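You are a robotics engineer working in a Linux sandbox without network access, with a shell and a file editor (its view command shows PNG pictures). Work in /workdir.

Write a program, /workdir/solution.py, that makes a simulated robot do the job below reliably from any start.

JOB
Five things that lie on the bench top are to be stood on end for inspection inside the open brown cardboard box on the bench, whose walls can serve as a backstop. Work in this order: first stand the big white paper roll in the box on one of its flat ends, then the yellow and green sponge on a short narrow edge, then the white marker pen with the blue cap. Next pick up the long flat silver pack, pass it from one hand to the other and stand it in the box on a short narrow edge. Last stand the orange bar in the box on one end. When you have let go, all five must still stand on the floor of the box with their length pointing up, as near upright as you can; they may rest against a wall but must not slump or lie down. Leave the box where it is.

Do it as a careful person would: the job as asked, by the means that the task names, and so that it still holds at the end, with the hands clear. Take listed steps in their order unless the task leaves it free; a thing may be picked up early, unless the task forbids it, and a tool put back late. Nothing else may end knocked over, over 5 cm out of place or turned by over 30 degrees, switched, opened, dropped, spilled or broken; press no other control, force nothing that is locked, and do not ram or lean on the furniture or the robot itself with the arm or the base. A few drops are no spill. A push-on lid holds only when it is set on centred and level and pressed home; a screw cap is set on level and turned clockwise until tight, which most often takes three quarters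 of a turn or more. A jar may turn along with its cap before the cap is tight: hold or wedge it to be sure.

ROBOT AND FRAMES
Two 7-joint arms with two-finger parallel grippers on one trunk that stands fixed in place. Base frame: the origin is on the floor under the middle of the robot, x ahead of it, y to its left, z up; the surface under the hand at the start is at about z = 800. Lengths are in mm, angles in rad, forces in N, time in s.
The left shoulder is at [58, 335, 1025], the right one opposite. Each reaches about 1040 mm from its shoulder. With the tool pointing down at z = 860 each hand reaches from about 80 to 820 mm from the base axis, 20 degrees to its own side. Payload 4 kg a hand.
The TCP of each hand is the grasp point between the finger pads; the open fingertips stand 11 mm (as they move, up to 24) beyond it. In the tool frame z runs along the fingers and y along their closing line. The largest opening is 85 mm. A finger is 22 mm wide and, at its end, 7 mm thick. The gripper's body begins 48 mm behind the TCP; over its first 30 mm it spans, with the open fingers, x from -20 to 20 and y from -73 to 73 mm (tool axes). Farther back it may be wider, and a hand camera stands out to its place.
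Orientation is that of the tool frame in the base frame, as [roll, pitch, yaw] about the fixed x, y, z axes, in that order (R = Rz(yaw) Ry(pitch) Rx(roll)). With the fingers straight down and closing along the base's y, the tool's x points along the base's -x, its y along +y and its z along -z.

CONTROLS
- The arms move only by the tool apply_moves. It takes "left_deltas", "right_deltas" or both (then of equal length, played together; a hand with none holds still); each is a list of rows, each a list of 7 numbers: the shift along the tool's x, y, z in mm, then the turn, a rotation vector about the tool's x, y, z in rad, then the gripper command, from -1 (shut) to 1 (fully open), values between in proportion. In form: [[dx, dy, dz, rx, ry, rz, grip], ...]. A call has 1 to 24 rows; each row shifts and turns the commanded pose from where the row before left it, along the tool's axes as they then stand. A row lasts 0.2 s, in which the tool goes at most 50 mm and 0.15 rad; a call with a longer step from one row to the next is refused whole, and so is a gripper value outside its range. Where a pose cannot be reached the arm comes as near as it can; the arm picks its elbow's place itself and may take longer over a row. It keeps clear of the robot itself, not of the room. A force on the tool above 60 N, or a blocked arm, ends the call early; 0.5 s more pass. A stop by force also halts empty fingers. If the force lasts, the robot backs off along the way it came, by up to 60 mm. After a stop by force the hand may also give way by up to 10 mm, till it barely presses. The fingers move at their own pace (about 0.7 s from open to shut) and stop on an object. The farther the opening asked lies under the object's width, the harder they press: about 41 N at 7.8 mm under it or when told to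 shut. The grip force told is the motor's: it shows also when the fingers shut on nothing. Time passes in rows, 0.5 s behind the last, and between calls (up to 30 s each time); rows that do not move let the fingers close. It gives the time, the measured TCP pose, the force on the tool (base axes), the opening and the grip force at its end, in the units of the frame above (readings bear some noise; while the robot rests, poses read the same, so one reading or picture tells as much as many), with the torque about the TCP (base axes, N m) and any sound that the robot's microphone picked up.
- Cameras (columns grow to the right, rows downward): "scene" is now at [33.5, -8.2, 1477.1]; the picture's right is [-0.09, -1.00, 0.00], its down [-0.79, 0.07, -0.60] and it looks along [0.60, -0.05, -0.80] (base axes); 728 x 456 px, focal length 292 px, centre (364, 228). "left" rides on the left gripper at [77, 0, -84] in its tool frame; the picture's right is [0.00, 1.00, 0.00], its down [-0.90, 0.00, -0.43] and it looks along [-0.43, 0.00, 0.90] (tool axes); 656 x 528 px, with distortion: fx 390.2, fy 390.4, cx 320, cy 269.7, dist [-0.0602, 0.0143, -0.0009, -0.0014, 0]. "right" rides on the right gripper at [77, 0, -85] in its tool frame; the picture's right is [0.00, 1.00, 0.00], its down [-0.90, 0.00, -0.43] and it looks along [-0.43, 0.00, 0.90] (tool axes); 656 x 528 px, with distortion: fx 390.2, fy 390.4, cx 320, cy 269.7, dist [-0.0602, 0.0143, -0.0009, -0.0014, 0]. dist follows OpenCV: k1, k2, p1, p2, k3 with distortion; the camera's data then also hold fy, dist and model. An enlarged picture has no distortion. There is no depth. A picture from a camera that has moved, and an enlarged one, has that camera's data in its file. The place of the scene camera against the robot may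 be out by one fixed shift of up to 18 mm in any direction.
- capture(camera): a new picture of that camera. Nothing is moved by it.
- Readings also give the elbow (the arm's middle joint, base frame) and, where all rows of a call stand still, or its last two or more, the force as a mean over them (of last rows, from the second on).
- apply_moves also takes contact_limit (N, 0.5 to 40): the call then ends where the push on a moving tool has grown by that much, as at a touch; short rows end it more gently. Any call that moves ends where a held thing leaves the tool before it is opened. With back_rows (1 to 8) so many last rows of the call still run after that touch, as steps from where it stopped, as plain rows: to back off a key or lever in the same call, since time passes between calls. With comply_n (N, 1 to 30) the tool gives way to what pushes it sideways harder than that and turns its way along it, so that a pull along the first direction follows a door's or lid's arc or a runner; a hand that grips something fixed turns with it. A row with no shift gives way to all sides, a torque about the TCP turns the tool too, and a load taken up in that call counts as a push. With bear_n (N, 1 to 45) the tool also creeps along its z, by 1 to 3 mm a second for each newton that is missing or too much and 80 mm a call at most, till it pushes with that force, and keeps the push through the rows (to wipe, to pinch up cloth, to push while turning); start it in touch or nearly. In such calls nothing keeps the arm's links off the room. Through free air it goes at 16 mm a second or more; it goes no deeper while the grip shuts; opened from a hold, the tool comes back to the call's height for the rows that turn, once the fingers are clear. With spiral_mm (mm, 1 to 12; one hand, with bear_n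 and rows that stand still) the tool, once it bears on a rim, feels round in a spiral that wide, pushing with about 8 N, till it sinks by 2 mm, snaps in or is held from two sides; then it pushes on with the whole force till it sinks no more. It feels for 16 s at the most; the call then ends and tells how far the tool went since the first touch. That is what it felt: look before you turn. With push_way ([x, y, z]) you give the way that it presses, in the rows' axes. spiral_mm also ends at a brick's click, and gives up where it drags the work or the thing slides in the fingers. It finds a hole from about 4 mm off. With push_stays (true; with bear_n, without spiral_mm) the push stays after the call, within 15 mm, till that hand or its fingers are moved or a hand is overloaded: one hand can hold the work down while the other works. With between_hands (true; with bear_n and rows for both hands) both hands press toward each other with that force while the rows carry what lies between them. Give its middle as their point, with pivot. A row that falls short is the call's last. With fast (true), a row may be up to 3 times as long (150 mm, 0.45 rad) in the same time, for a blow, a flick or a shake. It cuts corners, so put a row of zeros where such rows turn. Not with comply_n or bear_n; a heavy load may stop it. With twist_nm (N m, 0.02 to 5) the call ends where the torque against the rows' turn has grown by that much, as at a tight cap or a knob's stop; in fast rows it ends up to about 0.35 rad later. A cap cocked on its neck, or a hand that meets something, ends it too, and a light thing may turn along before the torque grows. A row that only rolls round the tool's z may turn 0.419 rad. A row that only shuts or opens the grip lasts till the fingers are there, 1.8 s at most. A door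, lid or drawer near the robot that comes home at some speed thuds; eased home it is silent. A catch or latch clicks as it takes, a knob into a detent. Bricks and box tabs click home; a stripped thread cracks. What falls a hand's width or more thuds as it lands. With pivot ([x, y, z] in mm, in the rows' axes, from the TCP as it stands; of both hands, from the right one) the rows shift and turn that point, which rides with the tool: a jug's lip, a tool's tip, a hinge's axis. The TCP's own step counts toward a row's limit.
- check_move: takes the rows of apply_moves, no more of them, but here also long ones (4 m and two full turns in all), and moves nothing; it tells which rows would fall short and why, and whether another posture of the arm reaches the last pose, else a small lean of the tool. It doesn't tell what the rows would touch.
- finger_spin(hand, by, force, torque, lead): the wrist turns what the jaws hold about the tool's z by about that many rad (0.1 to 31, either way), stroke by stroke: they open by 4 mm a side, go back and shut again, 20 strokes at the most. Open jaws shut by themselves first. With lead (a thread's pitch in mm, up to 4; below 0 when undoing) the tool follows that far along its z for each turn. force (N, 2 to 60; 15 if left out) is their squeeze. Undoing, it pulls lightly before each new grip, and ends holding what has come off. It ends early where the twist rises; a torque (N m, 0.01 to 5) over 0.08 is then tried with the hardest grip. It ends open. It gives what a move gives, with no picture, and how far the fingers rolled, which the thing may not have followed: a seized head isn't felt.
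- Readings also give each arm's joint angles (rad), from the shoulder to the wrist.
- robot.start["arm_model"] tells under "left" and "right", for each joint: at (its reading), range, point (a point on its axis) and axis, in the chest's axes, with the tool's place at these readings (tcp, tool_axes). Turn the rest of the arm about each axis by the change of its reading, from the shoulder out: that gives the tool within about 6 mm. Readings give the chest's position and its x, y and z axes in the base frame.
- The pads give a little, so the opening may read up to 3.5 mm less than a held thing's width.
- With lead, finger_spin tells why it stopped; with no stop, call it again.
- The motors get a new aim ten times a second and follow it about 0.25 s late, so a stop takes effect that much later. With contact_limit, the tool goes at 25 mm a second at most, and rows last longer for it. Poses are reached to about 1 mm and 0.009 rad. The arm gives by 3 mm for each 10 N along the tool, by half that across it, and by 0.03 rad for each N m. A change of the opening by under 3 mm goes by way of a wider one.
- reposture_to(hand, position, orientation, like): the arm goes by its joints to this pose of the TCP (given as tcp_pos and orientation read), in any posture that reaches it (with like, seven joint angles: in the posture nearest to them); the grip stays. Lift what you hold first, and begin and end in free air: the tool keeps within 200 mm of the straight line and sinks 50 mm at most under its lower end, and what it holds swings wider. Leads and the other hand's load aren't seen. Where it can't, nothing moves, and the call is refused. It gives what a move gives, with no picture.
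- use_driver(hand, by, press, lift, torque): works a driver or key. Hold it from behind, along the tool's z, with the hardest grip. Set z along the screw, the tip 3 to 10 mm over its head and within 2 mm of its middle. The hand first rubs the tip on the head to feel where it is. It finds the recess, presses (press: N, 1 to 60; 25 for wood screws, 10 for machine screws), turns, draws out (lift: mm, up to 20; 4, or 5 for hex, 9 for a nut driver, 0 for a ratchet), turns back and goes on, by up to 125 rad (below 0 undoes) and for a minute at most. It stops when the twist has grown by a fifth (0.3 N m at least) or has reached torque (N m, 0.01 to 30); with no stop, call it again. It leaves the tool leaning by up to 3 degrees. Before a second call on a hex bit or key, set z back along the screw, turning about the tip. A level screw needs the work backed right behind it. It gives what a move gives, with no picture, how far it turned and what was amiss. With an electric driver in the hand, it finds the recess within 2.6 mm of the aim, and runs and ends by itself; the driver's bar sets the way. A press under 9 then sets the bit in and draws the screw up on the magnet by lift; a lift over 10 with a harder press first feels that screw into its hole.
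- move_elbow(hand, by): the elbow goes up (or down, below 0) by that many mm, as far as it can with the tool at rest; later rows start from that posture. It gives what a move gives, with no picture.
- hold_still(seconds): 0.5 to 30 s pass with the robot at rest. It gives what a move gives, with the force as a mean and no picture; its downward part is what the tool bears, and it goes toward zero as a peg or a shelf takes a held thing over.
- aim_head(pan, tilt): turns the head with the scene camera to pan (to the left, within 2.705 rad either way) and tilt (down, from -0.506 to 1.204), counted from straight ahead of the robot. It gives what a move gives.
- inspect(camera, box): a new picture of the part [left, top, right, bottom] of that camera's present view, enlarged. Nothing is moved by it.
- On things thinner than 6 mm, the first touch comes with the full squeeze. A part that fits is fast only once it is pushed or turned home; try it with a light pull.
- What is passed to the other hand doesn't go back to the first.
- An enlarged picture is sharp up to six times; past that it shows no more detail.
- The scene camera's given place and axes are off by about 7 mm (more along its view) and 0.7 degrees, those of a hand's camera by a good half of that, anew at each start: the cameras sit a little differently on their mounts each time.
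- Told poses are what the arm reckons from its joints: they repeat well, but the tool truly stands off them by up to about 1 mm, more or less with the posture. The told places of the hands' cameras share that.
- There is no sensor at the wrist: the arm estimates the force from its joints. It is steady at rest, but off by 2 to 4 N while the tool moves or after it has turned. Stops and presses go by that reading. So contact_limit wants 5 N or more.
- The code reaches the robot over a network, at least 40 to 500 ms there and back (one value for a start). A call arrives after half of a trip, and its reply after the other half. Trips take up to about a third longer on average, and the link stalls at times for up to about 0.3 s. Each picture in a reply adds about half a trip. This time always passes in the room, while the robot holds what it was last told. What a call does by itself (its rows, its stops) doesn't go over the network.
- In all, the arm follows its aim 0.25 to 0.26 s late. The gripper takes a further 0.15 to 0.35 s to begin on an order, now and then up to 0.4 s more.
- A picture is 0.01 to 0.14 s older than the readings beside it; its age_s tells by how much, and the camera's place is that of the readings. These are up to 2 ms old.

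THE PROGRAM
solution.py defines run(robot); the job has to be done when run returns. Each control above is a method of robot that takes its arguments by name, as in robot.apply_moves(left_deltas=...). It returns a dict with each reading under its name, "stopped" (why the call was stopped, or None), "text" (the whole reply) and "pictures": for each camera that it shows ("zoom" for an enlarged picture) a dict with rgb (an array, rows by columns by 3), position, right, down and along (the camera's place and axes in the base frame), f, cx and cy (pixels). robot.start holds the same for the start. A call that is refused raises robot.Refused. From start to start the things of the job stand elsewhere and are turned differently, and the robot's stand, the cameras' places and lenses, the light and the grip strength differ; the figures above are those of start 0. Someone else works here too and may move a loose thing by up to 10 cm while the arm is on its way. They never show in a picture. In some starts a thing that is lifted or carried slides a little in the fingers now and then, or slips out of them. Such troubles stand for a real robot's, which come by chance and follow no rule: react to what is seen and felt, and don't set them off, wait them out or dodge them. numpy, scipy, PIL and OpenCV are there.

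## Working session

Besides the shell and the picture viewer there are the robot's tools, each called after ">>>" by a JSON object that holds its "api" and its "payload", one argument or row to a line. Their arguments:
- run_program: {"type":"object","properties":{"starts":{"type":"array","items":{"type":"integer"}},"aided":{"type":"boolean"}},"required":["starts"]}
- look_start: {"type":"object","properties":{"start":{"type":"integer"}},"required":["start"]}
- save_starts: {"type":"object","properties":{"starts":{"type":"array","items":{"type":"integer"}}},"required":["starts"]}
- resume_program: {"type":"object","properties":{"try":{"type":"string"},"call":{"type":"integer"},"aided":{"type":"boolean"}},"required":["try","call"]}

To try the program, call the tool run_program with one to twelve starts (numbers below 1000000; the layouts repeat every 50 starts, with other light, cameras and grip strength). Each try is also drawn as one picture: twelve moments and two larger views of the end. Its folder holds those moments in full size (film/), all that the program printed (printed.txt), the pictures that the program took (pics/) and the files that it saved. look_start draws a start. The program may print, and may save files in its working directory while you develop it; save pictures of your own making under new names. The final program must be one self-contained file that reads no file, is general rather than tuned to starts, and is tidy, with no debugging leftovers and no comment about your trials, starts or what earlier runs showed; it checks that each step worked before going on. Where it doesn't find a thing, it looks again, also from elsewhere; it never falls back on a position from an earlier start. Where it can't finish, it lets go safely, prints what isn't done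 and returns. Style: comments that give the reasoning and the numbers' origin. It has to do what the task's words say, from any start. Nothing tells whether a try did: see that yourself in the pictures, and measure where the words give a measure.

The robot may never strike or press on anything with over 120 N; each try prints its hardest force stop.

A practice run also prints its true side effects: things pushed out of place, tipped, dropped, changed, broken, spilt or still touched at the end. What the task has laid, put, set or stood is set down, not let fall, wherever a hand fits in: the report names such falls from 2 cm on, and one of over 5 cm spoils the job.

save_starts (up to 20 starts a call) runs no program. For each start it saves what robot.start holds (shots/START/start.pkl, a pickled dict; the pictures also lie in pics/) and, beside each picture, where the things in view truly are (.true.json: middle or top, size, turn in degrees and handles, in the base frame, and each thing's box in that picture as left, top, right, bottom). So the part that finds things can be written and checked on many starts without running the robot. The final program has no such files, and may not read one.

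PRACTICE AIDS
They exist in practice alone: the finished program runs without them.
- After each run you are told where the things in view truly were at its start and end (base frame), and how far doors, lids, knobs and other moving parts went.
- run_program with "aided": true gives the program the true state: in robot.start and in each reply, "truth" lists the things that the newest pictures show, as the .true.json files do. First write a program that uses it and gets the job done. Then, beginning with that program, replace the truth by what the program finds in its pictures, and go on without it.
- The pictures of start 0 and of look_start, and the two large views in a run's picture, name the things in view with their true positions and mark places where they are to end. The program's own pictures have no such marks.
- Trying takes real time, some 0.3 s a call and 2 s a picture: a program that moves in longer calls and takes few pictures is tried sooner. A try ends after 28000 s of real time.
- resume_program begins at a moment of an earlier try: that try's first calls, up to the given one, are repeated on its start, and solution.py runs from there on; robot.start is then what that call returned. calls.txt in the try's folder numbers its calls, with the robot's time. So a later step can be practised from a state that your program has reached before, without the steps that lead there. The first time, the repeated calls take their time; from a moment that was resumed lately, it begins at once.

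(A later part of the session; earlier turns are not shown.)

>>> {"api": "run_program", "payload": {
  "starts": [123,124,125,126,127,128,129,140,141,142,143,144]
}}

```text
start 123: the program ran to its end; ended at 559 s after 208 calls; force stops 0; side effects: none; picture: runs/029_start123/film.png
truly, at the start (base frame, mm): till roll middle [454.0, 432.0, 833.0], turned 6.0 degrees; sponge middle [421.0, 318.0, 816.0]; marker pen middle [380.0, 3.0, 809.0], turned 25.0 degrees; dried fish pack middle [470.0, -100.0, 810.0], turned -90.0 degrees; crisp bar middle [470.0, -300.0, 814.0], turned -90.0 degrees; back carton flap middle [601.0, 94.0, 904.0], turned to 11.9 degrees (shut 0.0, open 270.0); left carton flap middle [696.0, -134.0, 904.0], turned to 12.0 degrees (shut 0.0, open 270.0); right carton flap middle [796.0, 244.0, 904.0], turned to 12.0 degrees (shut 0.0, open 270.0); stock carton middle [746.0, 55.0, 885.0], turned 75.0 degrees
truly, at the end (base frame, mm): till roll middle [780.0, -62.0, 844.0], turned -28.0 degrees; stock carton top [746.0, 55.0, 804.0], turned 75.0 degrees; sponge middle [757.0, 9.0, 851.0]; marker pen middle [851.0, 188.0, 871.0], turned 42.0 degrees; dried fish pack middle [865.0, 61.0, 887.0], turned -105.0 degrees; crisp bar middle [756.0, 215.0, 866.0], turned -15.0 degrees
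truly, parts that move: back carton flap turns from 0 (shut) to 270 (open) degrees: 11.9 at the start, 11.9 to 11.9 on the way, 11.9 at the end; left carton flap turns from 0 (shut) to 270 (open) degrees: 12 at the start, 12 to 12.1 on the way, 12.1 at the end; right carton flap turns from 0 (shut) to 270 (open) degrees: 12 at the start, 12 to 12.1 on the way, 12.1 at the end; top bench drawer slides from 0 (shut) to 455 (open) mm: 0 at the start, 0 to 0 on the way, 0 at the end; second bench drawer slides from 0 (shut) to 455 (open) mm: 0 at the start, 0 to 0 on the way, 0 at the end; front carton flap turns from 0 (shut) to 270 (open) degrees: 11.9 at the start, 11.9 to 11.9 on the way, 11.9 at the end; bars key slides from 0 (shut) to 3 (open) mm: -0 at the start, -0 to -0 on the way, -0 at the end; third bench drawer slides from 0 (shut) to 455 (open) mm: 0 at the start, 0 to 0 on the way, 0 at the end
All five stand in the carton.

start 124: the program ran to its end; ended at 706 s after 303 calls; force stops 0; side effects: none; picture: runs/029_start124/film.png
truly, at the start (base frame, mm): till roll middle [529.0, 286.0, 833.0], turned 74.0 degrees; stock carton top [902.0, -20.0, 804.0], turned 143.0 degrees; sponge middle [574.0, 168.0, 816.0]; marker pen middle [573.0, -43.0, 809.0], turned -22.0 degrees; dried fish pack middle [520.0, -200.0, 810.0], turned -90.0 degrees; crisp bar middle [520.0, -400.0, 814.0], turned -90.0 degrees
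truly, at the end (base frame, mm): till roll middle [853.0, 3.0, 844.0], turned -100.0 degrees; sponge middle [979.0, -18.0, 851.0]; marker pen middle [956.0, 76.0, 871.0], turned 18.0 degrees; dried fish pack middle [1023.0, -107.0, 887.0], turned -98.0 degrees; crisp bar middle [918.0, 105.0, 866.0], turned 128.0 degrees
truly, parts that move: right carton flap turns from 0 (shut) to 270 (open) degrees: 12 at the start, 12 to 12.1 on the way, 12.1 at the end; front carton flap turns from 0 (shut) to 270 (open) degrees: 11.9 at the start, 11.9 to 11.9 on the way, 11.9 at the end; top bench drawer slides from 0 (shut) to 455 (open) mm: 0 at the start, 0 to 0 on the way, 0 at the end; second bench drawer slides from 0 (shut) to 455 (open) mm: 0 at the start, 0 to 0 on the way, 0 at the end; back carton flap turns from 0 (shut) to 270 (open) degrees: 11.9 at the start, 11.9 to 11.9 on the way, 11.9 at the end; left carton flap turns from 0 (shut) to 270 (open) degrees: 12 at the start, 12 to 12.1 on the way, 12.1 at the end; bars key slides from 0 (shut) to 3 (open) mm: -0 at the start, -0 to -0 on the way, -0 at the end; bags key slides from 0 (shut) to 3 (open) mm: -0 at the start, -0 to -0 on the way, -0 at the end
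paper roll: it met nothing to stand on
paper roll: its spot in the carton is out of reach
paper roll: it is 14 mm and 90 degrees off where it was seen
paper roll: it is 14 mm and 90 degrees off where it was seen
paper roll: it is 13 mm and 90 degrees off where it was seen
sponge: its spot in the carton is out of reach
sponge: its spot in the carton is out of reach
orange bar: its spot in the carton is out of reach
All five stand in the carton.

start 125: the program ran to its end; ended at 454 s after 201 calls; force stops 0; side effects: none; picture: runs/029_start125/film.png
truly, at the start (base frame, mm): till roll middle [360.0, 329.0, 833.0], turned -154.0 degrees; sponge middle [380.0, 113.0, 816.0]; marker pen middle [491.0, 306.0, 809.0], turned 117.0 degrees; dried fish pack middle [470.0, -100.0, 810.0], turned -90.0 degrees; crisp bar middle [470.0, -300.0, 814.0], turned -90.0 degrees; front carton flap middle [610.0, -84.0, 904.0], turned to 11.9 degrees (shut 0.0, open 270.0); left carton flap middle [724.0, 135.0, 904.0], turned to 12.0 degrees (shut 0.0, open 270.0); right carton flap middle [792.0, -251.0, 904.0], turned to 12.0 degrees (shut 0.0, open 270.0); stock carton middle [758.0, -58.0, 885.0], turned -80.0 degrees; bars key middle [692.0, -468.0, 880.0], slid to -0.0 (shut 0.0, open 3.0)
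truly, at the end (base frame, mm): till roll middle [830.0, 22.0, 844.0], turned -154.0 degrees; sponge middle [866.0, -158.0, 851.0]; marker pen middle [758.0, 84.0, 871.0], turned 71.0 degrees; dried fish pack middle [876.0, -63.0, 887.0], turned -80.0 degrees; crisp bar middle [757.0, -218.0, 866.0], turned 10.0 degrees
truly, parts that move: front carton flap turns from 0 (shut) to 270 (open) degrees: 11.9 at the start, 11.9 to 11.9 on the way, 11.9 at the end; left carton flap turns from 0 (shut) to 270 (open) degrees: 12 at the start, 12 to 12.1 on the way, 12.1 at the end; right carton flap turns from 0 (shut) to 270 (open) degrees: 12 at the start, 12 to 12.1 on the way, 12.1 at the end; bars key slides from 0 (shut) to 3 (open) mm: -0 at the start, -0 to -0 on the way, -0 at the end; top bench drawer slides from 0 (shut) to 455 (open) mm: 0 at the start, 0 to 0 on the way, 0 at the end; second bench drawer slides from 0 (shut) to 455 (open) mm: 0 at the start, 0 to 0 on the way, 0 at the end; back carton flap turns from 0 (shut) to 270 (open) degrees: 11.9 at the start, 11.9 to 11.9 on the way, 11.9 at the end; third bench drawer slides from 0 (shut) to 455 (open) mm: 0 at the start, 0 to 0 on the way, 0 at the end
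All five stand in the carton.

start 126: the program ran to its end; ended at 458 s after 211 calls; force stops 0; side effects: none; picture: runs/029_start126/film.png
truly, at the start (base frame, mm): till roll middle [509.0, 263.0, 833.0], turned -65.0 degrees; stock carton top [759.0, -270.0, 804.0], turned -56.0 degrees; sponge middle [384.0, 185.0, 816.0]; marker pen middle [444.0, 61.0, 809.0], turned 144.0 degrees; dried fish pack middle [420.0, -200.0, 810.0], turned -90.0 degrees; crisp bar middle [420.0, -400.0, 814.0], turned -90.0 degrees; front carton flap middle [635.0, -355.0, 904.0], turned to 11.9 degrees (shut 0.0, open 270.0); left carton flap middle [649.0, -109.0, 904.0], turned to 12.0 degrees (shut 0.0, open 270.0); stock carton middle [759.0, -270.0, 885.0], turned -56.0 degrees; bars key middle [642.0, -569.0, 880.0], slid to -0.0 (shut 0.0, open 3.0); bags key middle [642.0, -618.0, 880.0], slid to -0.0 (shut 0.0, open 3.0)
truly, at the end (base frame, mm): till roll middle [786.0, -237.0, 844.0], turned 57.0 degrees; stock carton top [759.0, -270.0, 804.0], turned -56.0 degrees; sponge middle [878.0, -363.0, 851.0]; marker pen middle [873.0, -250.0, 871.0], turned 45.0 degrees; dried fish pack middle [802.0, -428.0, 887.0], turned -160.0 degrees; crisp bar middle [790.0, -121.0, 866.0], turned -41.0 degrees
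truly, parts that move: front carton flap turns from 0 (shut) to 270 (open) degrees: 11.9 at the start, 11.9 to 11.9 on the way, 11.9 at the end; left carton flap turns from 0 (shut) to 270 (open) degrees: 12 at the start, 12 to 12 on the way, 12 at the end; bars key slides from 0 (shut) to 3 (open) mm: -0 at the start, -0 to -0 on the way, -0 at the end; bags key slides from 0 (shut) to 3 (open) mm: -0 at the start, -0 to -0 on the way, -0 at the end; back carton flap turns from 0 (shut) to 270 (open) degrees: 11.9 at the start, 11.9 to 11.9 on the way, 11.9 at the end; top bench drawer slides from 0 (shut) to 455 (open) mm: 0 at the start, 0 to 0 on the way, 0 at the end; second bench drawer slides from 0 (shut) to 455 (open) mm: 0 at the start, 0 to 0 on the way, 0 at the end; third bench drawer slides from 0 (shut) to 455 (open) mm: 0 at the start, 0 to 0 on the way, 0 at the end
All five stand in the carton.

start 127: the program ran to its end; ended at 488 s after 235 calls; force stops 0; side effects: none; picture: runs/029_start127/film.png
truly, at the start (base frame, mm): till roll middle [593.0, 323.0, 833.0], turned 56.0 degrees; sponge middle [543.0, 128.0, 816.0]; marker pen middle [432.0, 124.0, 809.0], turned -83.0 degrees; dried fish pack middle [520.0, -150.0, 810.0], turned -90.0 degrees; crisp bar middle [520.0, -350.0, 814.0], turned -90.0 degrees; back carton flap middle [738.0, 88.0, 904.0], turned to 11.9 degrees (shut 0.0, open 270.0)
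truly, at the end (base frame, mm): till roll middle [974.0, 60.0, 844.0], turned 162.0 degrees; stock carton top [887.0, 66.0, 804.0], turned 82.0 degrees; sponge middle [901.0, 42.0, 851.0]; marker pen middle [979.0, -47.0, 871.0], turned -26.0 degrees; dried fish pack middle [859.0, -82.0, 887.0], turned -159.0 degrees; crisp bar middle [1010.0, 150.0, 866.0], turned 96.0 degrees
truly, parts that move: back carton flap turns from 0 (shut) to 270 (open) degrees: 11.9 at the start, 11.9 to 11.9 on the way, 11.9 at the end; right carton flap turns from 0 (shut) to 270 (open) degrees: 12 at the start, 12 to 12.1 on the way, 12.1 at the end; top bench drawer slides from 0 (shut) to 455 (open) mm: 0 at the start, 0 to 0 on the way, 0 at the end; second bench drawer slides from 0 (shut) to 455 (open) mm: 0 at the start, 0 to 0 on the way, 0 at the end; third bench drawer slides from 0 (shut) to 455 (open) mm: 0 at the start, 0 to 0 on the way, 0 at the end; front carton flap turns from 0 (shut) to 270 (open) degrees: 11.9 at the start, 11.9 to 11.9 on the way, 11.9 at the end; left carton flap turns from 0 (shut) to 270 (open) degrees: 12 at the start, 12 to 12.1 on the way, 12.1 at the end; bars key slides from 0 (shut) to 3 (open) mm: -0 at the start, -0 to -0 on the way, -0 at the end
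All five stand in the carton.

start 128: the program ran to its end; ended at 480 s after 210 calls; force stops 0; side effects: none; picture: runs/029_start128/film.png
truly, at the start (base frame, mm): till roll middle [537.0, 359.0, 833.0], turned 73.0 degrees; sponge middle [430.0, 30.0, 816.0]; marker pen middle [371.0, -112.0, 809.0], turned 1.0 degrees; dried fish pack middle [420.0, -200.0, 810.0], turned -90.0 degrees; crisp bar middle [420.0, -400.0, 814.0], turned -90.0 degrees; back carton flap middle [681.0, 55.0, 904.0], turned to 11.9 degrees (shut 0.0, open 270.0); left carton flap middle [779.0, -172.0, 904.0], turned to 12.0 degrees (shut 0.0, open 270.0); bars key middle [642.0, -569.0, 880.0], slid to -0.0 (shut 0.0, open 3.0); bags key middle [642.0, -618.0, 880.0], slid to -0.0 (shut 0.0, open 3.0); stock carton middle [827.0, 18.0, 885.0], turned 76.0 degrees
truly, at the end (base frame, mm): till roll middle [884.0, -63.0, 844.0], turned 149.0 degrees; stock carton top [827.0, 18.0, 804.0], turned 76.0 degrees; sponge middle [938.0, 95.0, 851.0]; marker pen middle [848.0, -127.0, 871.0], turned -66.0 degrees; dried fish pack middle [944.0, 6.0, 887.0], turned 76.0 degrees; crisp bar middle [865.0, 168.0, 866.0], turned -29.0 degrees
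truly, parts that move: back carton flap turns from 0 (shut) to 270 (open) degrees: 11.9 at the start, 11.9 to 11.9 on the way, 11.9 at the end; left carton flap turns from 0 (shut) to 270 (open) degrees: 12 at the start, 12 to 12.1 on the way, 12.1 at the end; bars key slides from 0 (shut) to 3 (open) mm: -0 at the start, -0 to -0 on the way, -0 at the end; bags key slides from 0 (shut) to 3 (open) mm: -0 at the start, -0 to -0 on the way, -0 at the end; right carton flap turns from 0 (shut) to 270 (open) degrees: 12 at the start, 12 to 12.1 on the way, 12.1 at the end; top bench drawer slides from 0 (shut) to 455 (open) mm: 0 at the start, 0 to 0 on the way, 0 at the end; second bench drawer slides from 0 (shut) to 455 (open) mm: 0 at the start, 0 to 0 on the way, 0 at the end; front carton flap turns from 0 (shut) to 270 (open) degrees: 11.9 at the start, 11.9 to 11.9 on the way, 11.9 at the end
All five stand in the carton.

start 129: the program ran to its end; ended at 431 s after 193 calls; force stops 0; side effects: none; picture: runs/029_start129/film.png
truly, at the start (base frame, mm): till roll middle [508.0, 352.0, 833.0], turned -81.0 degrees; stock carton top [839.0, -58.0, 804.0], turned -41.0 degrees; sponge middle [526.0, 164.0, 816.0]; marker pen middle [560.0, 9.0, 809.0], turned 95.0 degrees; dried fish pack middle [470.0, -150.0, 810.0], turned -90.0 degrees; crisp bar middle [470.0, -350.0, 814.0], turned -90.0 degrees; left carton flap middle [692.0, 71.0, 904.0], turned to 12.0 degrees (shut 0.0, open 270.0); front carton flap middle [740.0, -171.0, 904.0], turned to 11.9 degrees (shut 0.0, open 270.0)
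truly, at the end (base frame, mm): till roll middle [881.0, -10.0, 844.0], turned 39.0 degrees; stock carton top [839.0, -58.0, 804.0], turned -41.0 degrees; sponge middle [958.0, -147.0, 851.0]; marker pen middle [894.0, -182.0, 871.0], turned -41.0 degrees; dried fish pack middle [983.0, -38.0, 887.0], turned -56.0 degrees; crisp bar middle [829.0, 95.0, 866.0], turned -26.0 degrees
truly, parts that move: left carton flap turns from 0 (shut) to 270 (open) degrees: 12 at the start, 12 to 12.1 on the way, 12.1 at the end; front carton flap turns from 0 (shut) to 270 (open) degrees: 11.9 at the start, 11.9 to 11.9 on the way, 11.9 at the end; top bench drawer slides from 0 (shut) to 455 (open) mm: 0 at the start, 0 to 0 on the way, 0 at the end; second bench drawer slides from 0 (shut) to 455 (open) mm: 0 at the start, 0 to 0 on the way, 0 at the end; back carton flap turns from 0 (shut) to 270 (open) degrees: 11.9 at the start, 11.9 to 11.9 on the way, 11.9 at the end; right carton flap turns from 0 (shut) to 270 (open) degrees: 12 at the start, 12 to 12.1 on the way, 12.1 at the end; bars key slides from 0 (shut) to 3 (open) mm: -0 at the start, -0 to -0 on the way, -0 at the end; bags key slides from 0 (shut) to 3 (open) mm: -0 at the start, -0 to -0 on the way, -0 at the end
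All five stand in the carton.

start 140: the program ran to its end; ended at 656 s after 259 calls; force stops 0; side effects: none; picture: runs/029_start140/film.png
truly, at the start (base frame, mm): till roll middle [486.0, 424.0, 833.0], turned 32.0 degrees; stock carton top [816.0, 153.0, 804.0], turned -13.0 degrees; sponge middle [500.0, 234.0, 816.0]; marker pen middle [333.0, 290.0, 809.0], turned -95.0 degrees; dried fish pack middle [420.0, -100.0, 810.0], turned -90.0 degrees; crisp bar middle [420.0, -300.0, 814.0], turned -90.0 degrees; left carton flap middle [626.0, 197.0, 904.0], turned to 12.0 degrees (shut 0.0, open 270.0); front carton flap middle [782.0, 6.0, 904.0], turned to 11.9 degrees (shut 0.0, open 270.0)
truly, at the end (base frame, mm): till roll middle [798.0, 81.0, 844.0], turned -69.0 degrees; stock carton top [816.0, 153.0, 804.0], turned -13.0 degrees; sponge middle [851.0, 237.0, 851.0]; marker pen middle [985.0, 199.0, 871.0], turned 17.0 degrees; dried fish pack middle [968.0, 98.0, 887.0], turned 77.0 degrees; crisp bar middle [756.0, 282.0, 866.0], turned -13.0 degrees
truly, parts that move: left carton flap turns from 0 (shut) to 270 (open) degrees: 12 at the start, 12 to 12.1 on the way, 12.1 at the end; front carton flap turns from 0 (shut) to 270 (open) degrees: 11.9 at the start, 11.9 to 11.9 on the way, 11.9 at the end; top bench drawer slides from 0 (shut) to 455 (open) mm: 0 at the start, 0 to 0 on the way, 0 at the end; back carton flap turns from 0 (shut) to 270 (open) degrees: 11.9 at the start, 11.9 to 11.9 on the way, 11.9 at the end; second bench drawer slides from 0 (shut) to 455 (open) mm: 0 at the start, 0 to 0 on the way, 0 at the end; third bench drawer slides from 0 (shut) to 455 (open) mm: 0 at the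 start, 0 to 0 on the way, 0 at the end; bars key slides from 0 (shut) to 3 (open) mm: -0 at the start, -0 to -0 on the way, -0 at the end; right carton flap turns from 0 (shut) to 270 (open) degrees: 12 at the start, 12 to 12.1 on the way, 12.1 at the end
All five stand in the carton.

start 141: the program ran to its end; ended at 569 s after 235 calls; force stops 0; side effects: none; picture: runs/029_start141/film.png
truly, at the start (base frame, mm): till roll middle [568.0, 273.0, 833.0], turned 106.0 degrees; sponge middle [567.0, 72.0, 816.0]; marker pen middle [423.0, 170.0, 809.0], turned -4.0 degrees; dried fish pack middle [470.0, -100.0, 810.0], turned -90.0 degrees; crisp bar middle [470.0, -300.0, 814.0], turned -90.0 degrees; front carton flap middle [692.0, -64.0, 904.0], turned to 11.9 degrees (shut 0.0, open 270.0); left carton flap middle [790.0, 162.0, 904.0], turned to 12.0 degrees (shut 0.0, open 270.0)
truly, at the end (base frame, mm): till roll middle [903.0, 68.0, 844.0], turned 21.0 degrees; sponge middle [837.0, 48.0, 851.0]; marker pen middle [950.0, -127.0, 871.0], turned -23.0 degrees; dried fish pack middle [953.0, -6.0, 887.0], turned -76.0 degrees; crisp bar middle [868.0, -179.0, 866.0], turned 28.0 degrees
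truly, parts that move: front carton flap turns from 0 (shut) to 270 (open) degrees: 11.9 at the start, 11.9 to 11.9 on the way, 11.9 at the end; left carton flap turns from 0 (shut) to 270 (open) degrees: 12 at the start, 12 to 12.1 on the way, 12.1 at the end; top bench drawer slides from 0 (shut) to 455 (open) mm: 0 at the start, 0 to 0 on the way, 0 at the end; second bench drawer slides from 0 (shut) to 455 (open) mm: 0 at the start, 0 to 0 on the way, 0 at the end; third bench drawer slides from 0 (shut) to 455 (open) mm: 0 at the start, 0 to 0 on the way, 0 at the end; back carton flap turns from 0 (shut) to 270 (open) degrees: 11.9 at the start, 11.9 to 11.9 on the way, 11.9 at the end; right carton flap turns from 0 (shut) to 270 (open) degrees: 12 at the start, 12 to 12.1 on the way, 12.1 at the end; bars key slides from 0 (shut) to 3 (open) mm: -0 at the start, -0 to -0 on the way, -0 at the end
All five stand in the carton.

start 142: the program ran to its end; ended at 457 s after 218 calls; force stops 0; side effects: none; picture: runs/029_start142/film.png
truly, at the start (base frame, mm): till roll middle [459.0, 371.0, 833.0], turned -52.0 degrees; sponge middle [558.0, 216.0, 816.0]; marker pen middle [421.0, 108.0, 809.0], turned 40.0 degrees; dried fish pack middle [520.0, -150.0, 810.0], turned -90.0 degrees; crisp bar middle [520.0, -350.0, 814.0], turned -90.0 degrees; back carton flap middle [650.0, 17.0, 904.0], turned to 11.9 degrees (shut 0.0, open 270.0); right carton flap middle [820.0, 195.0, 904.0], turned to 12.0 degrees (shut 0.0, open 270.0); top bench drawer middle [640.0, 104.0, 686.0], slid to 0.0 (shut 0.0, open 455.0); stock carton middle [799.0, 1.0, 885.0], turned 84.0 degrees; left carton flap middle [778.0, -193.0, 904.0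], turned to 12.0 degrees (shut 0.0, open 270.0)
truly, at the end (base frame, mm): till roll middle [877.0, -86.0, 844.0], turned -25.0 degrees; stock carton top [799.0, 1.0, 804.0], turned 84.0 degrees; sponge middle [893.0, 90.0, 851.0]; marker pen middle [825.0, -155.0, 871.0], turned -67.0 degrees; dried fish pack middle [917.0, 8.0, 887.0], turned -96.0 degrees; crisp bar middle [814.0, 155.0, 866.0], turned -21.0 degrees
truly, parts that move: back carton flap turns from 0 (shut) to 270 (open) degrees: 11.9 at the start, 11.9 to 11.9 on the way, 11.9 at the end; right carton flap turns from 0 (shut) to 270 (open) degrees: 12 at the start, 12 to 12.1 on the way, 12.1 at the end; top bench drawer slides from 0 (shut) to 455 (open) mm: 0 at the start, 0 to 0 on the way, 0 at the end; left carton flap turns from 0 (shut) to 270 (open) degrees: 12 at the start, 12 to 12.1 on the way, 12.1 at the end; second bench drawer slides from 0 (shut) to 455 (open) mm: 0 at the start, 0 to 0 on the way, 0 at the end; front carton flap turns from 0 (shut) to 270 (open) degrees: 11.9 at the start, 11.9 to 11.9 on the way, 11.9 at the end; third bench drawer slides from 0 (shut) to 455 (open) mm: 0 at the start, 0 to 0 on the way, 0 at the end; bars key slides from 0 (shut) to 3 (open) mm: -0 at the start, -0 to -0 on the way, -0 at the end
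All five stand in the carton.

start 143: the program ran to its end; ended at 475 s after 213 calls; force stops 0; side effects: none; picture: runs/029_start143/film.png
truly, at the start (base frame, mm): till roll middle [492.0, 344.0, 833.0], turned -143.0 degrees; sponge middle [353.0, 359.0, 816.0]; marker pen middle [362.0, 159.0, 809.0], turned 111.0 degrees; dried fish pack middle [470.0, -150.0, 810.0], turned -90.0 degrees; crisp bar middle [470.0, -350.0, 814.0], turned -90.0 degrees; front carton flap middle [701.0, -155.0, 904.0], turned to 11.9 degrees (shut 0.0, open 270.0); left carton flap middle [747.0, 87.0, 904.0], turned to 12.0 degrees (shut 0.0, open 270.0)
truly, at the end (base frame, mm): till roll middle [923.0, -70.0, 844.0], turned 9.0 degrees; sponge middle [828.0, -103.0, 851.0]; marker pen middle [986.0, -146.0, 871.0], turned -8.0 degrees; dried fish pack middle [926.0, -209.0, 887.0], turned -124.0 degrees; crisp bar middle [901.0, 32.0, 866.0], turned -63.0 degrees
truly, parts that move: front carton flap turns from 0 (shut) to 270 (open) degrees: 11.9 at the start, 11.9 to 11.9 on the way, 11.9 at the end; left carton flap turns from 0 (shut) to 270 (open) degrees: 12 at the start, 12 to 12.1 on the way, 12.1 at the end; top bench drawer slides from 0 (shut) to 455 (open) mm: 0 at the start, 0 to 0 on the way, 0 at the end; second bench drawer slides from 0 (shut) to 455 (open) mm: 0 at the start, 0 to 0 on the way, 0 at the end; back carton flap turns from 0 (shut) to 270 (open) degrees: 11.9 at the start, 11.9 to 11.9 on the way, 11.9 at the end; right carton flap turns from 0 (shut) to 270 (open) degrees: 12 at the start, 12 to 12.1 on the way, 12.1 at the end; bars key slides from 0 (shut) to 3 (open) mm: -0 at the start, -0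 to -0 on the way, -0 at the end; bags key slides from 0 (shut) to 3 (open) mm: -0 at the start, -0 to -0 on the way, -0 at the end
All five stand in the carton.

start 144: the program ran to its end; ended at 587 s after 262 calls; force stops 0; side effects: none; picture: runs/029_start144/film.png
truly, at the start (base frame, mm): till roll middle [466.0, 409.0, 833.0], turned 103.0 degrees; sponge middle [546.0, 121.0, 816.0]; marker pen middle [630.0, -26.0, 809.0], turned 166.0 degrees; dried fish pack middle [520.0, -150.0, 810.0], turned -90.0 degrees; crisp bar middle [520.0, -350.0, 814.0], turned -90.0 degrees; front carton flap middle [748.0, 49.0, 904.0], turned to 11.9 degrees (shut 0.0, open 270.0)
truly, at the end (base frame, mm): till roll middle [990.0, 75.0, 844.0], turned -177.0 degrees; stock carton top [897.0, 33.0, 804.0], turned -96.0 degrees; sponge middle [934.0, 38.0, 851.0]; marker pen middle [993.0, 162.0, 871.0], turned 16.0 degrees; dried fish pack middle [1001.0, -33.0, 887.0], turned -82.0 degrees; crisp bar middle [917.0, -122.0, 866.0], turned 38.0 degrees
truly, parts that move: front carton flap turns from 0 (shut) to 270 (open) degrees: 11.9 at the start, 11.9 to 11.9 on the way, 11.9 at the end; top bench drawer slides from 0 (shut) to 455 (open) mm: 0 at the start, 0 to 0 on the way, 0 at the end; left carton flap turns from 0 (shut) to 270 (open) degrees: 12 at the start, 12 to 12.1 on the way, 12.1 at the end; second bench drawer slides from 0 (shut) to 455 (open) mm: 0 at the start, 0 to 0 on the way, 0 at the end; back carton flap turns from 0 (shut) to 270 (open) degrees: 11.9 at the start, 11.9 to 11.9 on the way, 11.9 at the end; right carton flap turns from 0 (shut) to 270 (open) degrees: 12 at the start, 12 to 12.1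 on the way, 12.1 at the end; third bench drawer slides from 0 (shut) to 455 (open) mm: 0 at the start, 0 to 0 on the way, 0 at the end; bars key slides from 0 (shut) to 3 (open) mm: -0 at the start, -0 to -0 on the way, -0 at the end
sponge: its spot in the carton is out of reach
All five stand in the carton.
```

View /workdir/runs/029_start124/film.png

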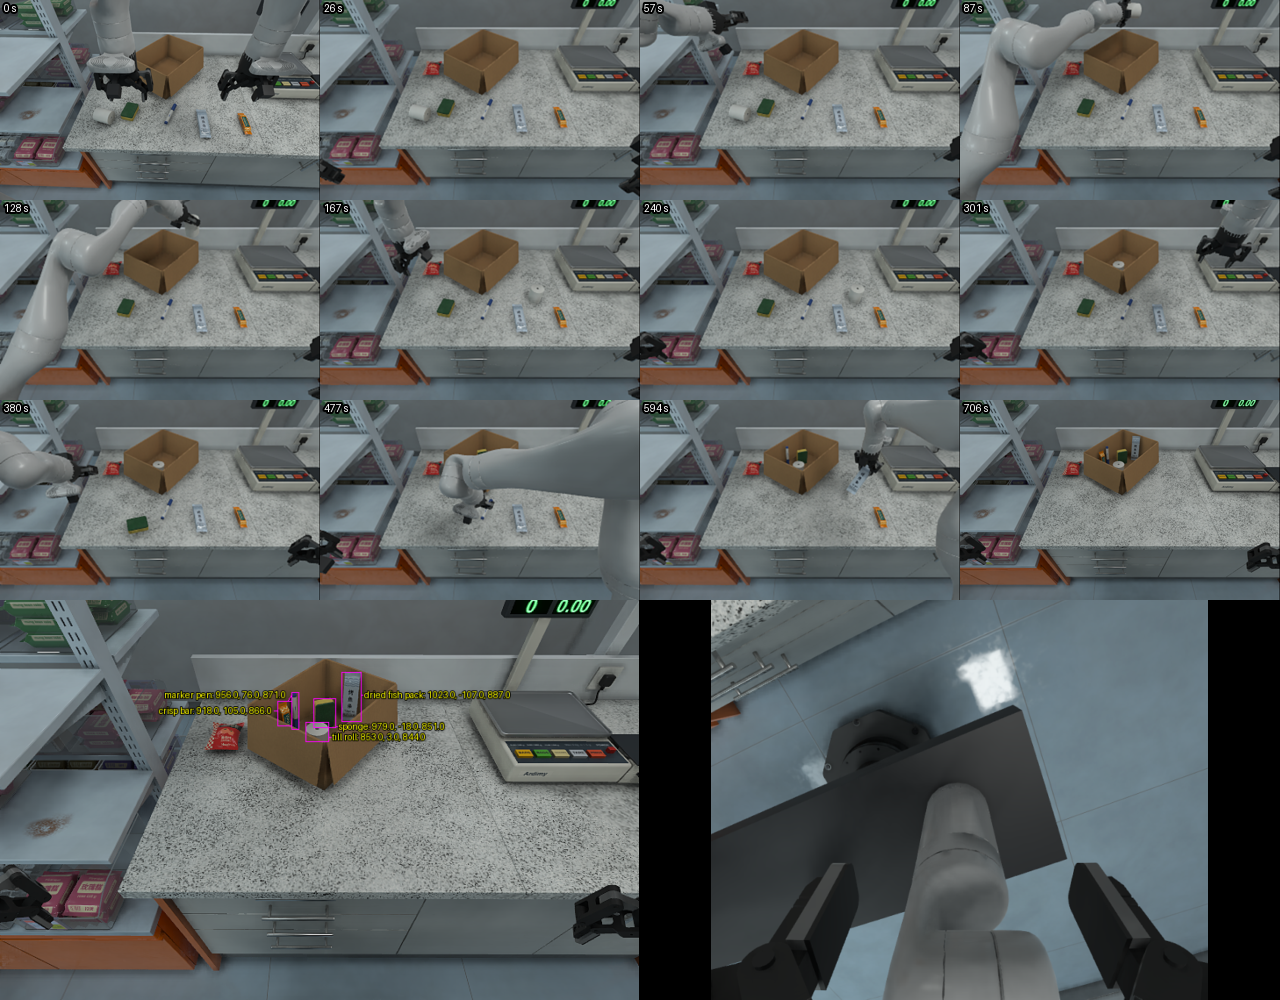

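```bash
cd /workdir; awk '{printf "%s:%s:%s ", $1,$2,substr($4,1,3)}' runs/029_start124/calls.txt | cut -c200-1900; echo; ls runs/029_start124/pics/*.png | xargs -n1 basename | sed -n 17,70p | tr '\n' ' '; cat src/h_fit.py | sed -n '1,400p'
```

```text
 19:30.1:rep 20:30.2:ins 21:31.4:ins 22:40.3:ins 23:52.3:app 24:55.1:rep 25:57.4:rep 26:60.4:rep 27:63.5:rep 28:63.6:cap 29:66.5:app 30:66.6:cap 31:71.2:app 32:72.9:app 33:72.9:cap 34:75.2:app 35:75.3:cap 36:80.8:rep 37:82.3:rep 38:84.6:app 39:86.9:app 40:88.8:rep 41:91.1:rep 42:91.1:cap 43:93.1:ins 44:96.0:app 45:96.1:cap 46:99.8:app 47:99.9:cap 48:102.6:app 49:102.7:cap 50:107.5:app 51:109.3:app 52:111.0:app 53:113.0:app 54:128.2:rep 55:130.8:rep 56:130.8:cap 57:136.2:app 58:136.3:cap 59:140.3:app 60:140.4:cap 61:143.3:app 62:144.8:app 63:147.5:rep 64:149.9:rep 65:150.1:ins 66:151.0:ins 67:157.5:ins 68:166.9:rep 69:169.9:rep 70:169.9:cap 71:172.2:app 72:175.0:rep 73:177.7:rep 74:177.7:ins 75:178.4:ins 76:186.3:ins 77:195.7:rep 78:198.3:rep 79:198.4:cap 80:200.9:app 81:203.6:rep 82:206.2:rep 83:206.3:ins 84:207.3:ins 85:214.7:ins 86:227.4:rep 87:230.1:rep 88:230.2:cap 89:233.6:app 90:236.4:rep 91:239.0:rep 92:239.1:ins 93:240.1:ins 94:247.2:ins 95:255.6:app 96:258.6:rep 97:258.7:cap 98:261.9:app 99:262.0:cap 100:266.2:app 101:268.2:app 102:268.3:cap 103:270.5:app 104:270.6:cap 105:275.2:rep 106:277.1:rep 107:277.2:cap 108:278.9:ins 109:281.8:app 110:281.8:cap 111:285.6:app 112:285.7:cap 113:289.6:app 114:289.7:cap 115:292.4:app 116:294.2:app 117:295.9:app 118:296.0:cap 119:300.8:rep 120:303.4:rep 121:303.4:ins 122:304.2:ins 123:310.9:ins 124:319.8:rep 125:321.9:rep 126:325.1:rep 127:328.2:rep 128:328.3:cap 129:332.2:app 130:332.3:cap 131:337.6:app 132:339.6:app 133:340.9:hol 134:341.0:cap 135:343.2:app 136:343.3:cap 137:355.4:rep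 138:358.6:rep 139:358.7:cap 140:363.9:app 141:363.9:cap 142:367.3:app 143:367.4:cap 144:371.1:app 145:372.8:app 146:377.0:rep 147:380.0:rep 148:

026_zoom.png 036_left.png 038_left.png 042_left.png 044_left.png 057_left.png 058_zoom.png 061_left.png 064_left.png 066_left.png 075_left.png 078_left.png 080_left.png 086_zoom.png 087_zoom.png 088_zoom.png 093_left.png 098_zoom.png 099_zoom.png 100_zoom.png 104_left.png 109_zoom.png 110_zoom.png 111_zoom.png 115_left.png 119_zoom.png 120_zoom.png 122_zoom.png 126_right.png 128_right.png 131_right.png 134_right.png 137_right.png 138_zoom.png 140_right.png 143_right.png 145_right.png 149_right.png 153_zoom.png 154_zoom.png 155_zoom.png 161_left.png 163_left.png 168_left.png 170_left.png 174_left.png 176_left.png 178_left.png 186_zoom.png 187_zoom.png 188_zoom.png 193_right.png 195_right.png 198_right.png # ------------------------------------------------------------------------------------------
# Fitting outlines to pictures
# ------------------------------------------------------------------------------------------

# A model is a list of convex parts, each given by points on it and by its colours.
Part = namedtuple("Part", "points colours")


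def loft(colours, corner, *sections):
    """A part from its sections (z, half thickness, half width), with rounded corners."""
    ways = turn(Z, (np.arange(32) + 0.5) * np.pi / 16)[:, :2, 0]
    rings = []
    for z, *half in sections:
        radius = min(corner, *half)
        rings.append(np.c_[np.sign(ways) * (np.array(half) - radius) + radius * ways, np.full(len(ways), z)])
    return Part(np.concatenate(rings), colours)


def mirrored(*sections):
    return [(side * z, *half) for side in (-1, 1) for z, *half in sections]


def wrapper(kind, colours, corner, belly, fin):
    """A body that is full up to z = belly and runs out into a flat fin from z = fin on."""
    x, y, z = kind.half
    return [loft(colours, corner, *mirrored((belly, x, y), ((belly + fin) / 2, 0.7 * x, y), (fin, 1, y))),
            loft(colours, 0, *mirrored((z - 0.6, 0.3, y)))]


def carton_panels():
    """Points that span each of the carton's walls, and each of its flaps."""
    walls, flaps, rim = [], [], RIM_Z - BENCH_Z
    profile = [(3, rim), (-1, rim - 3), (FLAP_REACH - 2, rim - FLAP_DROP + 2), (FLAP_REACH - 6, rim - FLAP_DROP + 1)]
    for quarter in range(4):
        depth, span, swing = BOX_OUTER[quarter % 2], BOX_OUTER[1 - quarter % 2], turn(Z, quarter * np.pi / 2)
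        walls.append(grid([depth - BOX_WALL, depth], [-span, span], [0, rim + 1]) @ swing.T)
        flaps.append([(depth + out, y, z) for out, z in profile for y in (5 - span, span - 5)] @ swing.T)
    return walls, flaps


# All shapes are measured in enlarged pictures.
WALLS, FLAPS = carton_panels()
CARTON = [Part(points, ("brown",)) for points in (np.concatenate(WALLS), *FLAPS)]
MODELS = {ROLL: [loft(("grey",), 33, *mirrored((40, 33, 33)))],
          SPONGE: [loft(("green", "yellow"), 2, *mirrored((40, 16, 32), (44.3, 16, 30), (46, 15.5, 26)))],
          PEN: [loft(("blue",), 9, (-67.5, 7.5, 7.5), (-65, 9, 9), (-19, 9, 9)),
                loft(("grey",), 9, (-19, 8.4, 8.4), (59, 8.4, 8.4)),
                loft(("blue",), 9, (59, 8.4, 8.4), (67.5, 8.4, 8.4))],
          PACK: wrapper(PACK, ("silver",), 6, 58, 72),
          BAR: wrapper(BAR, ("orange", "teal"), 6, 37, 51)}


def likeness(view, colours, scale, in_box):
    """How much each pixel looks like a part of these colours, from 0 to 1.

    In the carton's brown light colours fade, but whatever is not brown there is a thing.  On the
    bench, white things are told by having no specks, which darken it by about a seventh.
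    """
    def has(*names):
        return np.isin(view.colours, [list(PALETTE).index(name) for name in names]).astype(np.float32)

    brightness = blurred(view.tones[..., 0], max(0.8, 0.4 * scale))
    if in_box:
        wanted = 1 - has("brown")
    elif "grey" in colours:
        specks = blurred(np.minimum(cv2.morphologyEx(brightness, cv2.MORPH_BLACKHAT, disc(3 * scale)), 0.15), scale)
        smooth = has("grey", "silver") * np.clip(1.6 - specks / 0.03, 0, 1)
        return cv2.morphologyEx(smooth, cv2.MORPH_OPEN, disc(2 * scale))
    elif "silver" in colours:  # the deep shadow under the pack's ends is as bluish as the pack
        wanted = has("silver") * (brightness > np.median(brightness[view.colours == 0]) - 0.55)
    else:
        wanted = has(*colours)
    wanted = cv2.morphologyEx(wanted, cv2.MORPH_OPEN, disc(1))
    if "orange" in colours and not in_box:  # in the shade and under its print the bar looks brown
        wanted = np.maximum(wanted, cv2.dilate(wanted, disc(10 * scale)) * (1 - has("grey", "silver")))
    print_size = 4 if "orange" in colours else 2.5
    return cv2.morphologyEx(wanted, cv2.MORPH_CLOSE, disc(print_size * scale))


def climb(score, start, spreads, widths):
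    """The numbers with the best score, by the cross-entropy method, at ever finer blur widths.

    `spreads` tell how far from the start to look.  Returns the score and the numbers.
    """
    mean, spread, count = start, np.diag(spreads), 1500
    for width in np.repeat(widths, 3):
        trials = mean + RANDOM.normal(size=(count, len(mean))) @ spread.T
        scores = score(trials, width)
        best = trials[np.argsort(-scores)[:30]]
        mean, count = best.mean(0), 400
        spread = np.linalg.cholesky(2 * np.cov(best.T) + 1e-4 * np.diag(spreads) ** 2)
    return scores.max(), mean


def pull(values, spreads):
    """A slight cost of straying from zero.  It settles what a picture leaves open."""
    return 0.007 * ((values / spreads) ** 2).sum(-1)


# `score` is 1 for an outline that fits perfectly and is nearly all in view.
Fit = namedtuple("Fit", "score where")


def best_fit(fits):
    return max(fits, key=lambda fit: fit.score, default=Fit(0, None))


class Match:
    """Measures how well a model's outline fits a view of the neighbourhood of a point."""

    def __init__(self, view, model, near, in_box=False):
        self.view, self.model = view, model
        self.scale = view.lens[0, 0] / max(view.depth(near), 100)  # pixels to the mm
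        tones = view.tones * np.float32([1, 2, 2])  # a change of tint tells more than one of light
        self.layers = {colours: np.dstack([tones, likeness(view, colours, self.scale, in_box)])
                       for colours in {part.colours for part in model}}
        self.softened = {}

    def outline(self, where, count):
        """For each part: points on its visible outline, and a step of one pixel outward from each.

        Both are in the model's frame, so they hold for nearby poses too.
        """
        view = self.view
        eye, ahead = carry(inverse(where), view.eye[None])[0], view.frame[:3, 2] @ where[:3, :3]
        axis = unit(-eye)  # hulls are taken on a plane that faces the eye
        side = unit(np.cross(axis, np.eye(3)[abs(axis).argmin()]))
        plane = np.array([side, np.cross(axis, side)])

        def flat(points):
            return ((points - eye) @ plane.T / np.maximum((points - eye) @ axis, 1)[:, None]).astype(np.float32)

        hulls = [part.points[cv2.convexHull(flat(part.points), returnPoints=False)[:, 0]] for part in self.model]
        edges = [np.linalg.norm(np.roll(flat(hull), -1, 0) - flat(hull), axis=1) for hull in hulls]
        spacing = sum(edge.sum() for edge in edges) / count
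        ranges = [np.linalg.norm(hull.mean(0) - eye) for hull in hulls]
        outlines = []
        for i, (part, hull, edge) in enumerate(zip(self.model, hulls, edges)):
            places = np.interp(np.arange(0, edge.sum(), spacing), np.r_[0, edge.cumsum()], np.arange(len(hull) + 1))
            first, second = hull[places.astype(int) % len(hull)], hull[(places.astype(int) + 1) % len(hull)]
            points = first + places[:, None] % 1 * (second - first)
            steps = unit(np.cross(second - eye, first - eye)) * abs((points - eye) @ ahead)[:, None] / view.lens[0, 0]
            shown = np.ones(len(points), bool)
            for j, other in enumerate(self.model):
                if j != i and (ranges[j] < ranges[i] or other.colours == part.colours):
                    border = flat(hulls[j])
                    shown &= [cv2.pointPolygonTest(border, tuple(map(float, point)), False) < 0
                              for point in flat(points + 0.5 * steps)]
            if shown.any():
                outlines.append((part.colours, points[shown], steps[shown]))
        return outlines

    def rate(self, poses, outline, width):
        """For each pose, three means over the outline, comparing `width` pixels in and out.

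        They are: how much more the inside looks like the model than the outside does; how strong
        an edge of any kind there is; and how much of the outline is in view.
        """
        terms = []
        for colours, points, steps in outline:
            if (colours, width) not in self.softened:
                self.softened[colours, width] = blurred(self.layers[colours], width / 2)
            sides = [self.view.project(carry(poses, points + sign * width * steps)) for sign in (-1, 1)]
            inner, outer = (sampled(self.softened[colours, width], pixels) for pixels in sides)
            free = np.minimum(*(sampled(self.view.free_depth, pixels) for pixels in sides))
            shown = np.float32(free > self.view.depth(carry(poses, points)))
            change = (inner - outer) * shown[..., None]
            edge = np.linalg.norm(cv2.blur(change[..., :3], (7, 1)), axis=2)  # specks average out along an edge
            edge = edge / (edge + 0.25)
            alike = change[..., 3]
            if "grey" in colours:  # floor and shelves are as plain as white things: only an edge parts them
                alike = alike + np.minimum(inner[..., 3], outer[..., 3]) * np.minimum(1.5 * edge, 1)
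            terms.append([alike, edge, shown])
        return np.concatenate(terms, 2).mean(2)

    def judge(self, where):
        alike, _, shown = self.rate(where[None], self.outline(where, 240), max(3 * self.scale, 3))[:, 0]
        return Fit(alike / max(shown, 0.6), where)  # an outline that is mostly hidden proves little

    def refine(self, where, shift=6.0, angle=6 * DEG):
        """The best fit near a pose, which may be shifted level and turned about the vertical."""
        def moves(values):
            return pose(where[:3, 3] + values * [1, 1, 0], turn(Z, values[..., 2]) @ where[:3, :3])

        def score(trials, width):
            alike, edge, _ = self.rate(moves(trials), self.outline(moves(trials.mean(0)), 240), min(width, 14))
            return alike + 2 * edge - pull(trials, spreads)  # colours bleed into shadows, so edges count double

        spreads = np.array([shift, shift, angle])
        widths = [max(5 * self.scale, 4), max(2.5 * self.scale, 3), 2.5, 1.5]
        return self.judge(moves(climb(score, np.zeros(3), spreads, widths)[1]))

    def search(self, rest, places, allowed, angles):
        """Fits of the model resting like `rest` at the allowed places of a level grid.

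        Only those places are tried at which the model's first part would have its colour.
        """
        first = self.model[0]
        anchor = rest[:3, :3] @ first.points.mean(0)
        places = places + (rest[2, 3] + anchor[2]) * Z
        pixels = self.view.project(places)
        hits = (allowed & (sampled(blurred(self.layers[first.colours][..., 3], 3 * self.scale), pixels) > 0.6)
                & (sampled(self.view.free_depth, pixels) > self.view.depth(places)))
        count, patches = cv2.connectedComponents(np.uint8(hits))
        found = []
        for patch in np.argsort(-np.bincount(patches.ravel(), minlength=count)[1:])[:6] + 1:
            points = places[patches == patch]
            points = points[::len(points) // 600 + 1]
            rated = []
            for swing in turn(Z, angles):
                poses = pose(points - swing @ anchor, swing @ rest[:3, :3])
                outline = self.outline(pose(poses[:, :3, 3].mean(0), poses[0, :3, :3]), 70)
                alike = self.rate(poses, outline, max(6 * self.scale, 4))[0]
                rated.append((alike.max(), poses[alike.argmax()]))
            found.append(max(rated, key=lambda entry: entry[0]))
        found.sort(key=lambda entry: -entry[0])
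        return [self.refine(where) for alike, where in found[:2] if alike > max(0.15, 0.6 * found[0][0])]


def edge_field(view):
    """The direction of the edge at each pixel, as a vector of twice its angle, and its strength.

    Doubling the angle makes it the same whether the light side is left or right.  The vector's
    length is near 1 for all edges that stand well out of the grain.
    """
    tones = blurred(np.log(view.image + 40), 1.3)  # the offset keeps the grain in dark parts small
    tones = tones + 2 * (tones - tones.mean(2, keepdims=True))  # gloss and shade come and go; colours stay
    dx, dy = (cv2.Sobel(tones, cv2.CV_32F, *order) / 8 for order in ((1, 0), (0, 1)))
    strength = np.sqrt((dx ** 2 + dy ** 2).sum(2))
    field = np.dstack([(dx ** 2 - dy ** 2).sum(2), 2 * (dx * dy).sum(2)])
    return field * ((view.free_depth == FAR) / (strength ** 2 + 0.05 ** 2))[..., None], strength


class Imprint:
    """The edges that a thing shows in the fingers, noted while its grip is still known.

    Later pictures are compared with this one, so errors of camera and model cancel out.
    """

    def __init__(self, view, kind, tool, grip):
        field, strength = edge_field(view)
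        where = tool @ inverse(grip)
        clouds = [carry(where, part.points) for part in MODELS[kind]]
        corners = view.project(np.concatenate(clouds))
        ridge = (strength >= 0.9 * cv2.dilate(strength, disc(1))) & (np.linalg.norm(field, axis=2) > 0.35)
        pixels = np.argwhere(ridge)[:, ::-1]
        pixels = pixels[((pixels > corners.min(0) - 12) & (pixels < corners.max(0) + 12)).all(1)]
        pixels = RANDOM.permutation(pixels)[:2500]
        depths = view.first_hit(clouds, pixels)
        pixels, depths = pixels[np.isfinite(depths)][:800], depths[np.isfinite(depths)][:800]
        rays = np.c_[pixels, np.ones(len(pixels))] @ np.linalg.inv(view.lens).T
        self.points = carry(inverse(where) @ view.frame, depths[:, None] * rays)
        self.edges = field[pixels[:, 1], pixels[:, 0]]
        # Between two flat pads a thing can slide and turn about their closing line.  Roll and
        # sponge show only one end, which tells little of their turn, and a turn hardly harms them.
        self.spreads = np.array([4, 0.4, 4, (1 if kind in (ROLL, SPONGE) else 3) * DEG])

    def track(self, view, tool, grip):
        """The present grip, given the last known one."""
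        def moves(values):
            slide = pose(values[..., :3] + 8 * Z, turn(Y, values[..., 3])) @ pose(-8 * Z)  # about the pads' middle
            return tool @ slide @ inverse(grip)

        def score(trials, width, thinning=1):
            seen = sampled(fields[width], view.project(carry(moves(trials), self.points[::thinning])))
            # Once its weight begins to turn a thing, it may well turn far.
            turning = pull(trials[:, 3:], self.spreads[3:])
            cost = pull(trials[:, :3], self.spreads[:3]) + np.minimum(turning, 0.015 + turning / 8)
            return (seen * self.edges[::thinning]).sum(2).mean(1) - cost

        field = edge_field(view)[0]
        fields = {width: blurred(field, width) for width in (4, 2.5, 1.5, 0.8)}
        # Stripes in the print give false peaks, so climb from the highest few, and from no slide.
        trials = grid(np.arange(-12, 13, 2), [0], np.arange(-12, 13, 2), np.arange(-6, 6.1, 0.5) * self.spreads[3])
        trials, starts = trials[np.argsort(-score(trials, 4, 4))], [np.zeros(4)]
        for _ in range(2):
            trials = trials[np.linalg.norm((trials - starts[-1]) / self.spreads, axis=1) > 1]
            starts.append(trials[0])
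        climbs = [climb(score, start, 0.35 * self.spreads, list(fields)) for start in starts]
        return inverse(moves(max(climbs, key=lambda entry: entry[0])[1])) @ tool


def finger_clouds(tool, opening):
    """Points that span each finger and its links."""
    fingers, links = finger_balls(opening)[:, :3], hand_balls(opening)
    links = links[(links[:, 3] <= 10) & (links[:, 2] > -95) & (abs(links[:, 0]) < 20)]
    links = (links[:, None, :3] + links[:, None, 3:] * np.r_[np.eye(3), -np.eye(3)]).reshape(-1, 3)
    return tuple(carry(tool, points[points[:, 1] * side > 0]) for points in (fingers, links) for side in (-1, 1))


def rests(kind):
    """The ways in which a thing can rest on a level surface at z = 0, the usual one first."""
    x, y, z = kind.half
    flat, on_edge, on_end = pose(x * Z, LYING), pose(y * Z, LYING @ turn(Z, np.pi / 2)), pose(z * Z)
    return {ROLL: [flat, on_end], SPONGE: [flat, on_edge, on_end], PEN: [flat, on_end, on_end @ HALF_TURN]}.get(
        kind, [flat, on_edge])


def find(match, kind, places, allowed):
    """The best fit of a thing that rests in any way at the allowed places of a level grid."""
    fits = []
    for number, rest in enumerate(rests(kind)):
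        is_disc = kind.is_round and abs(rest[2, 2]) > 0.9
        angles = np.arange(1 if is_disc else 36 if kind is PEN else 18) * 10 * DEG
        doubt = 0.06 if number else 0  # an unusual rest needs more proof
        fits += [Fit(score - doubt, where) for score, where in match.search(rest, places, allowed, angles)]
    return best_fit(fits)


def level_grid(region, height, step):
    """A table of places at a height, over a region given by its least and greatest corner."""
    xs, ys = (np.arange(low, high, step) for low, high in np.transpose(region)[:2])
    return grid(xs, ys, [height]).reshape(len(xs), len(ys), 3)
```

```bash
cd /workdir && mkdir -p v && python3 - <<'E'
from PIL import Image, ImageDraw
d='runs/029_start124/pics/'
names=['042_left','064_left','066_left','075_left','078_left','080_left','088_zoom','093_left','126_right']
W,H=520,420
im=Image.new('RGB',(3*W,3*H))
for i,n in enumerate(names):
    p=Image.open(d+n+'.png').convert('RGB'); p.thumbnail((W,H)); ImageDraw.Draw(p).text((5,5),n,fill=(255,255,0)); im.paste(p,(i%3*W,i//3*H))
im.save('v/a.png')
E
```

```text
(no output)
```

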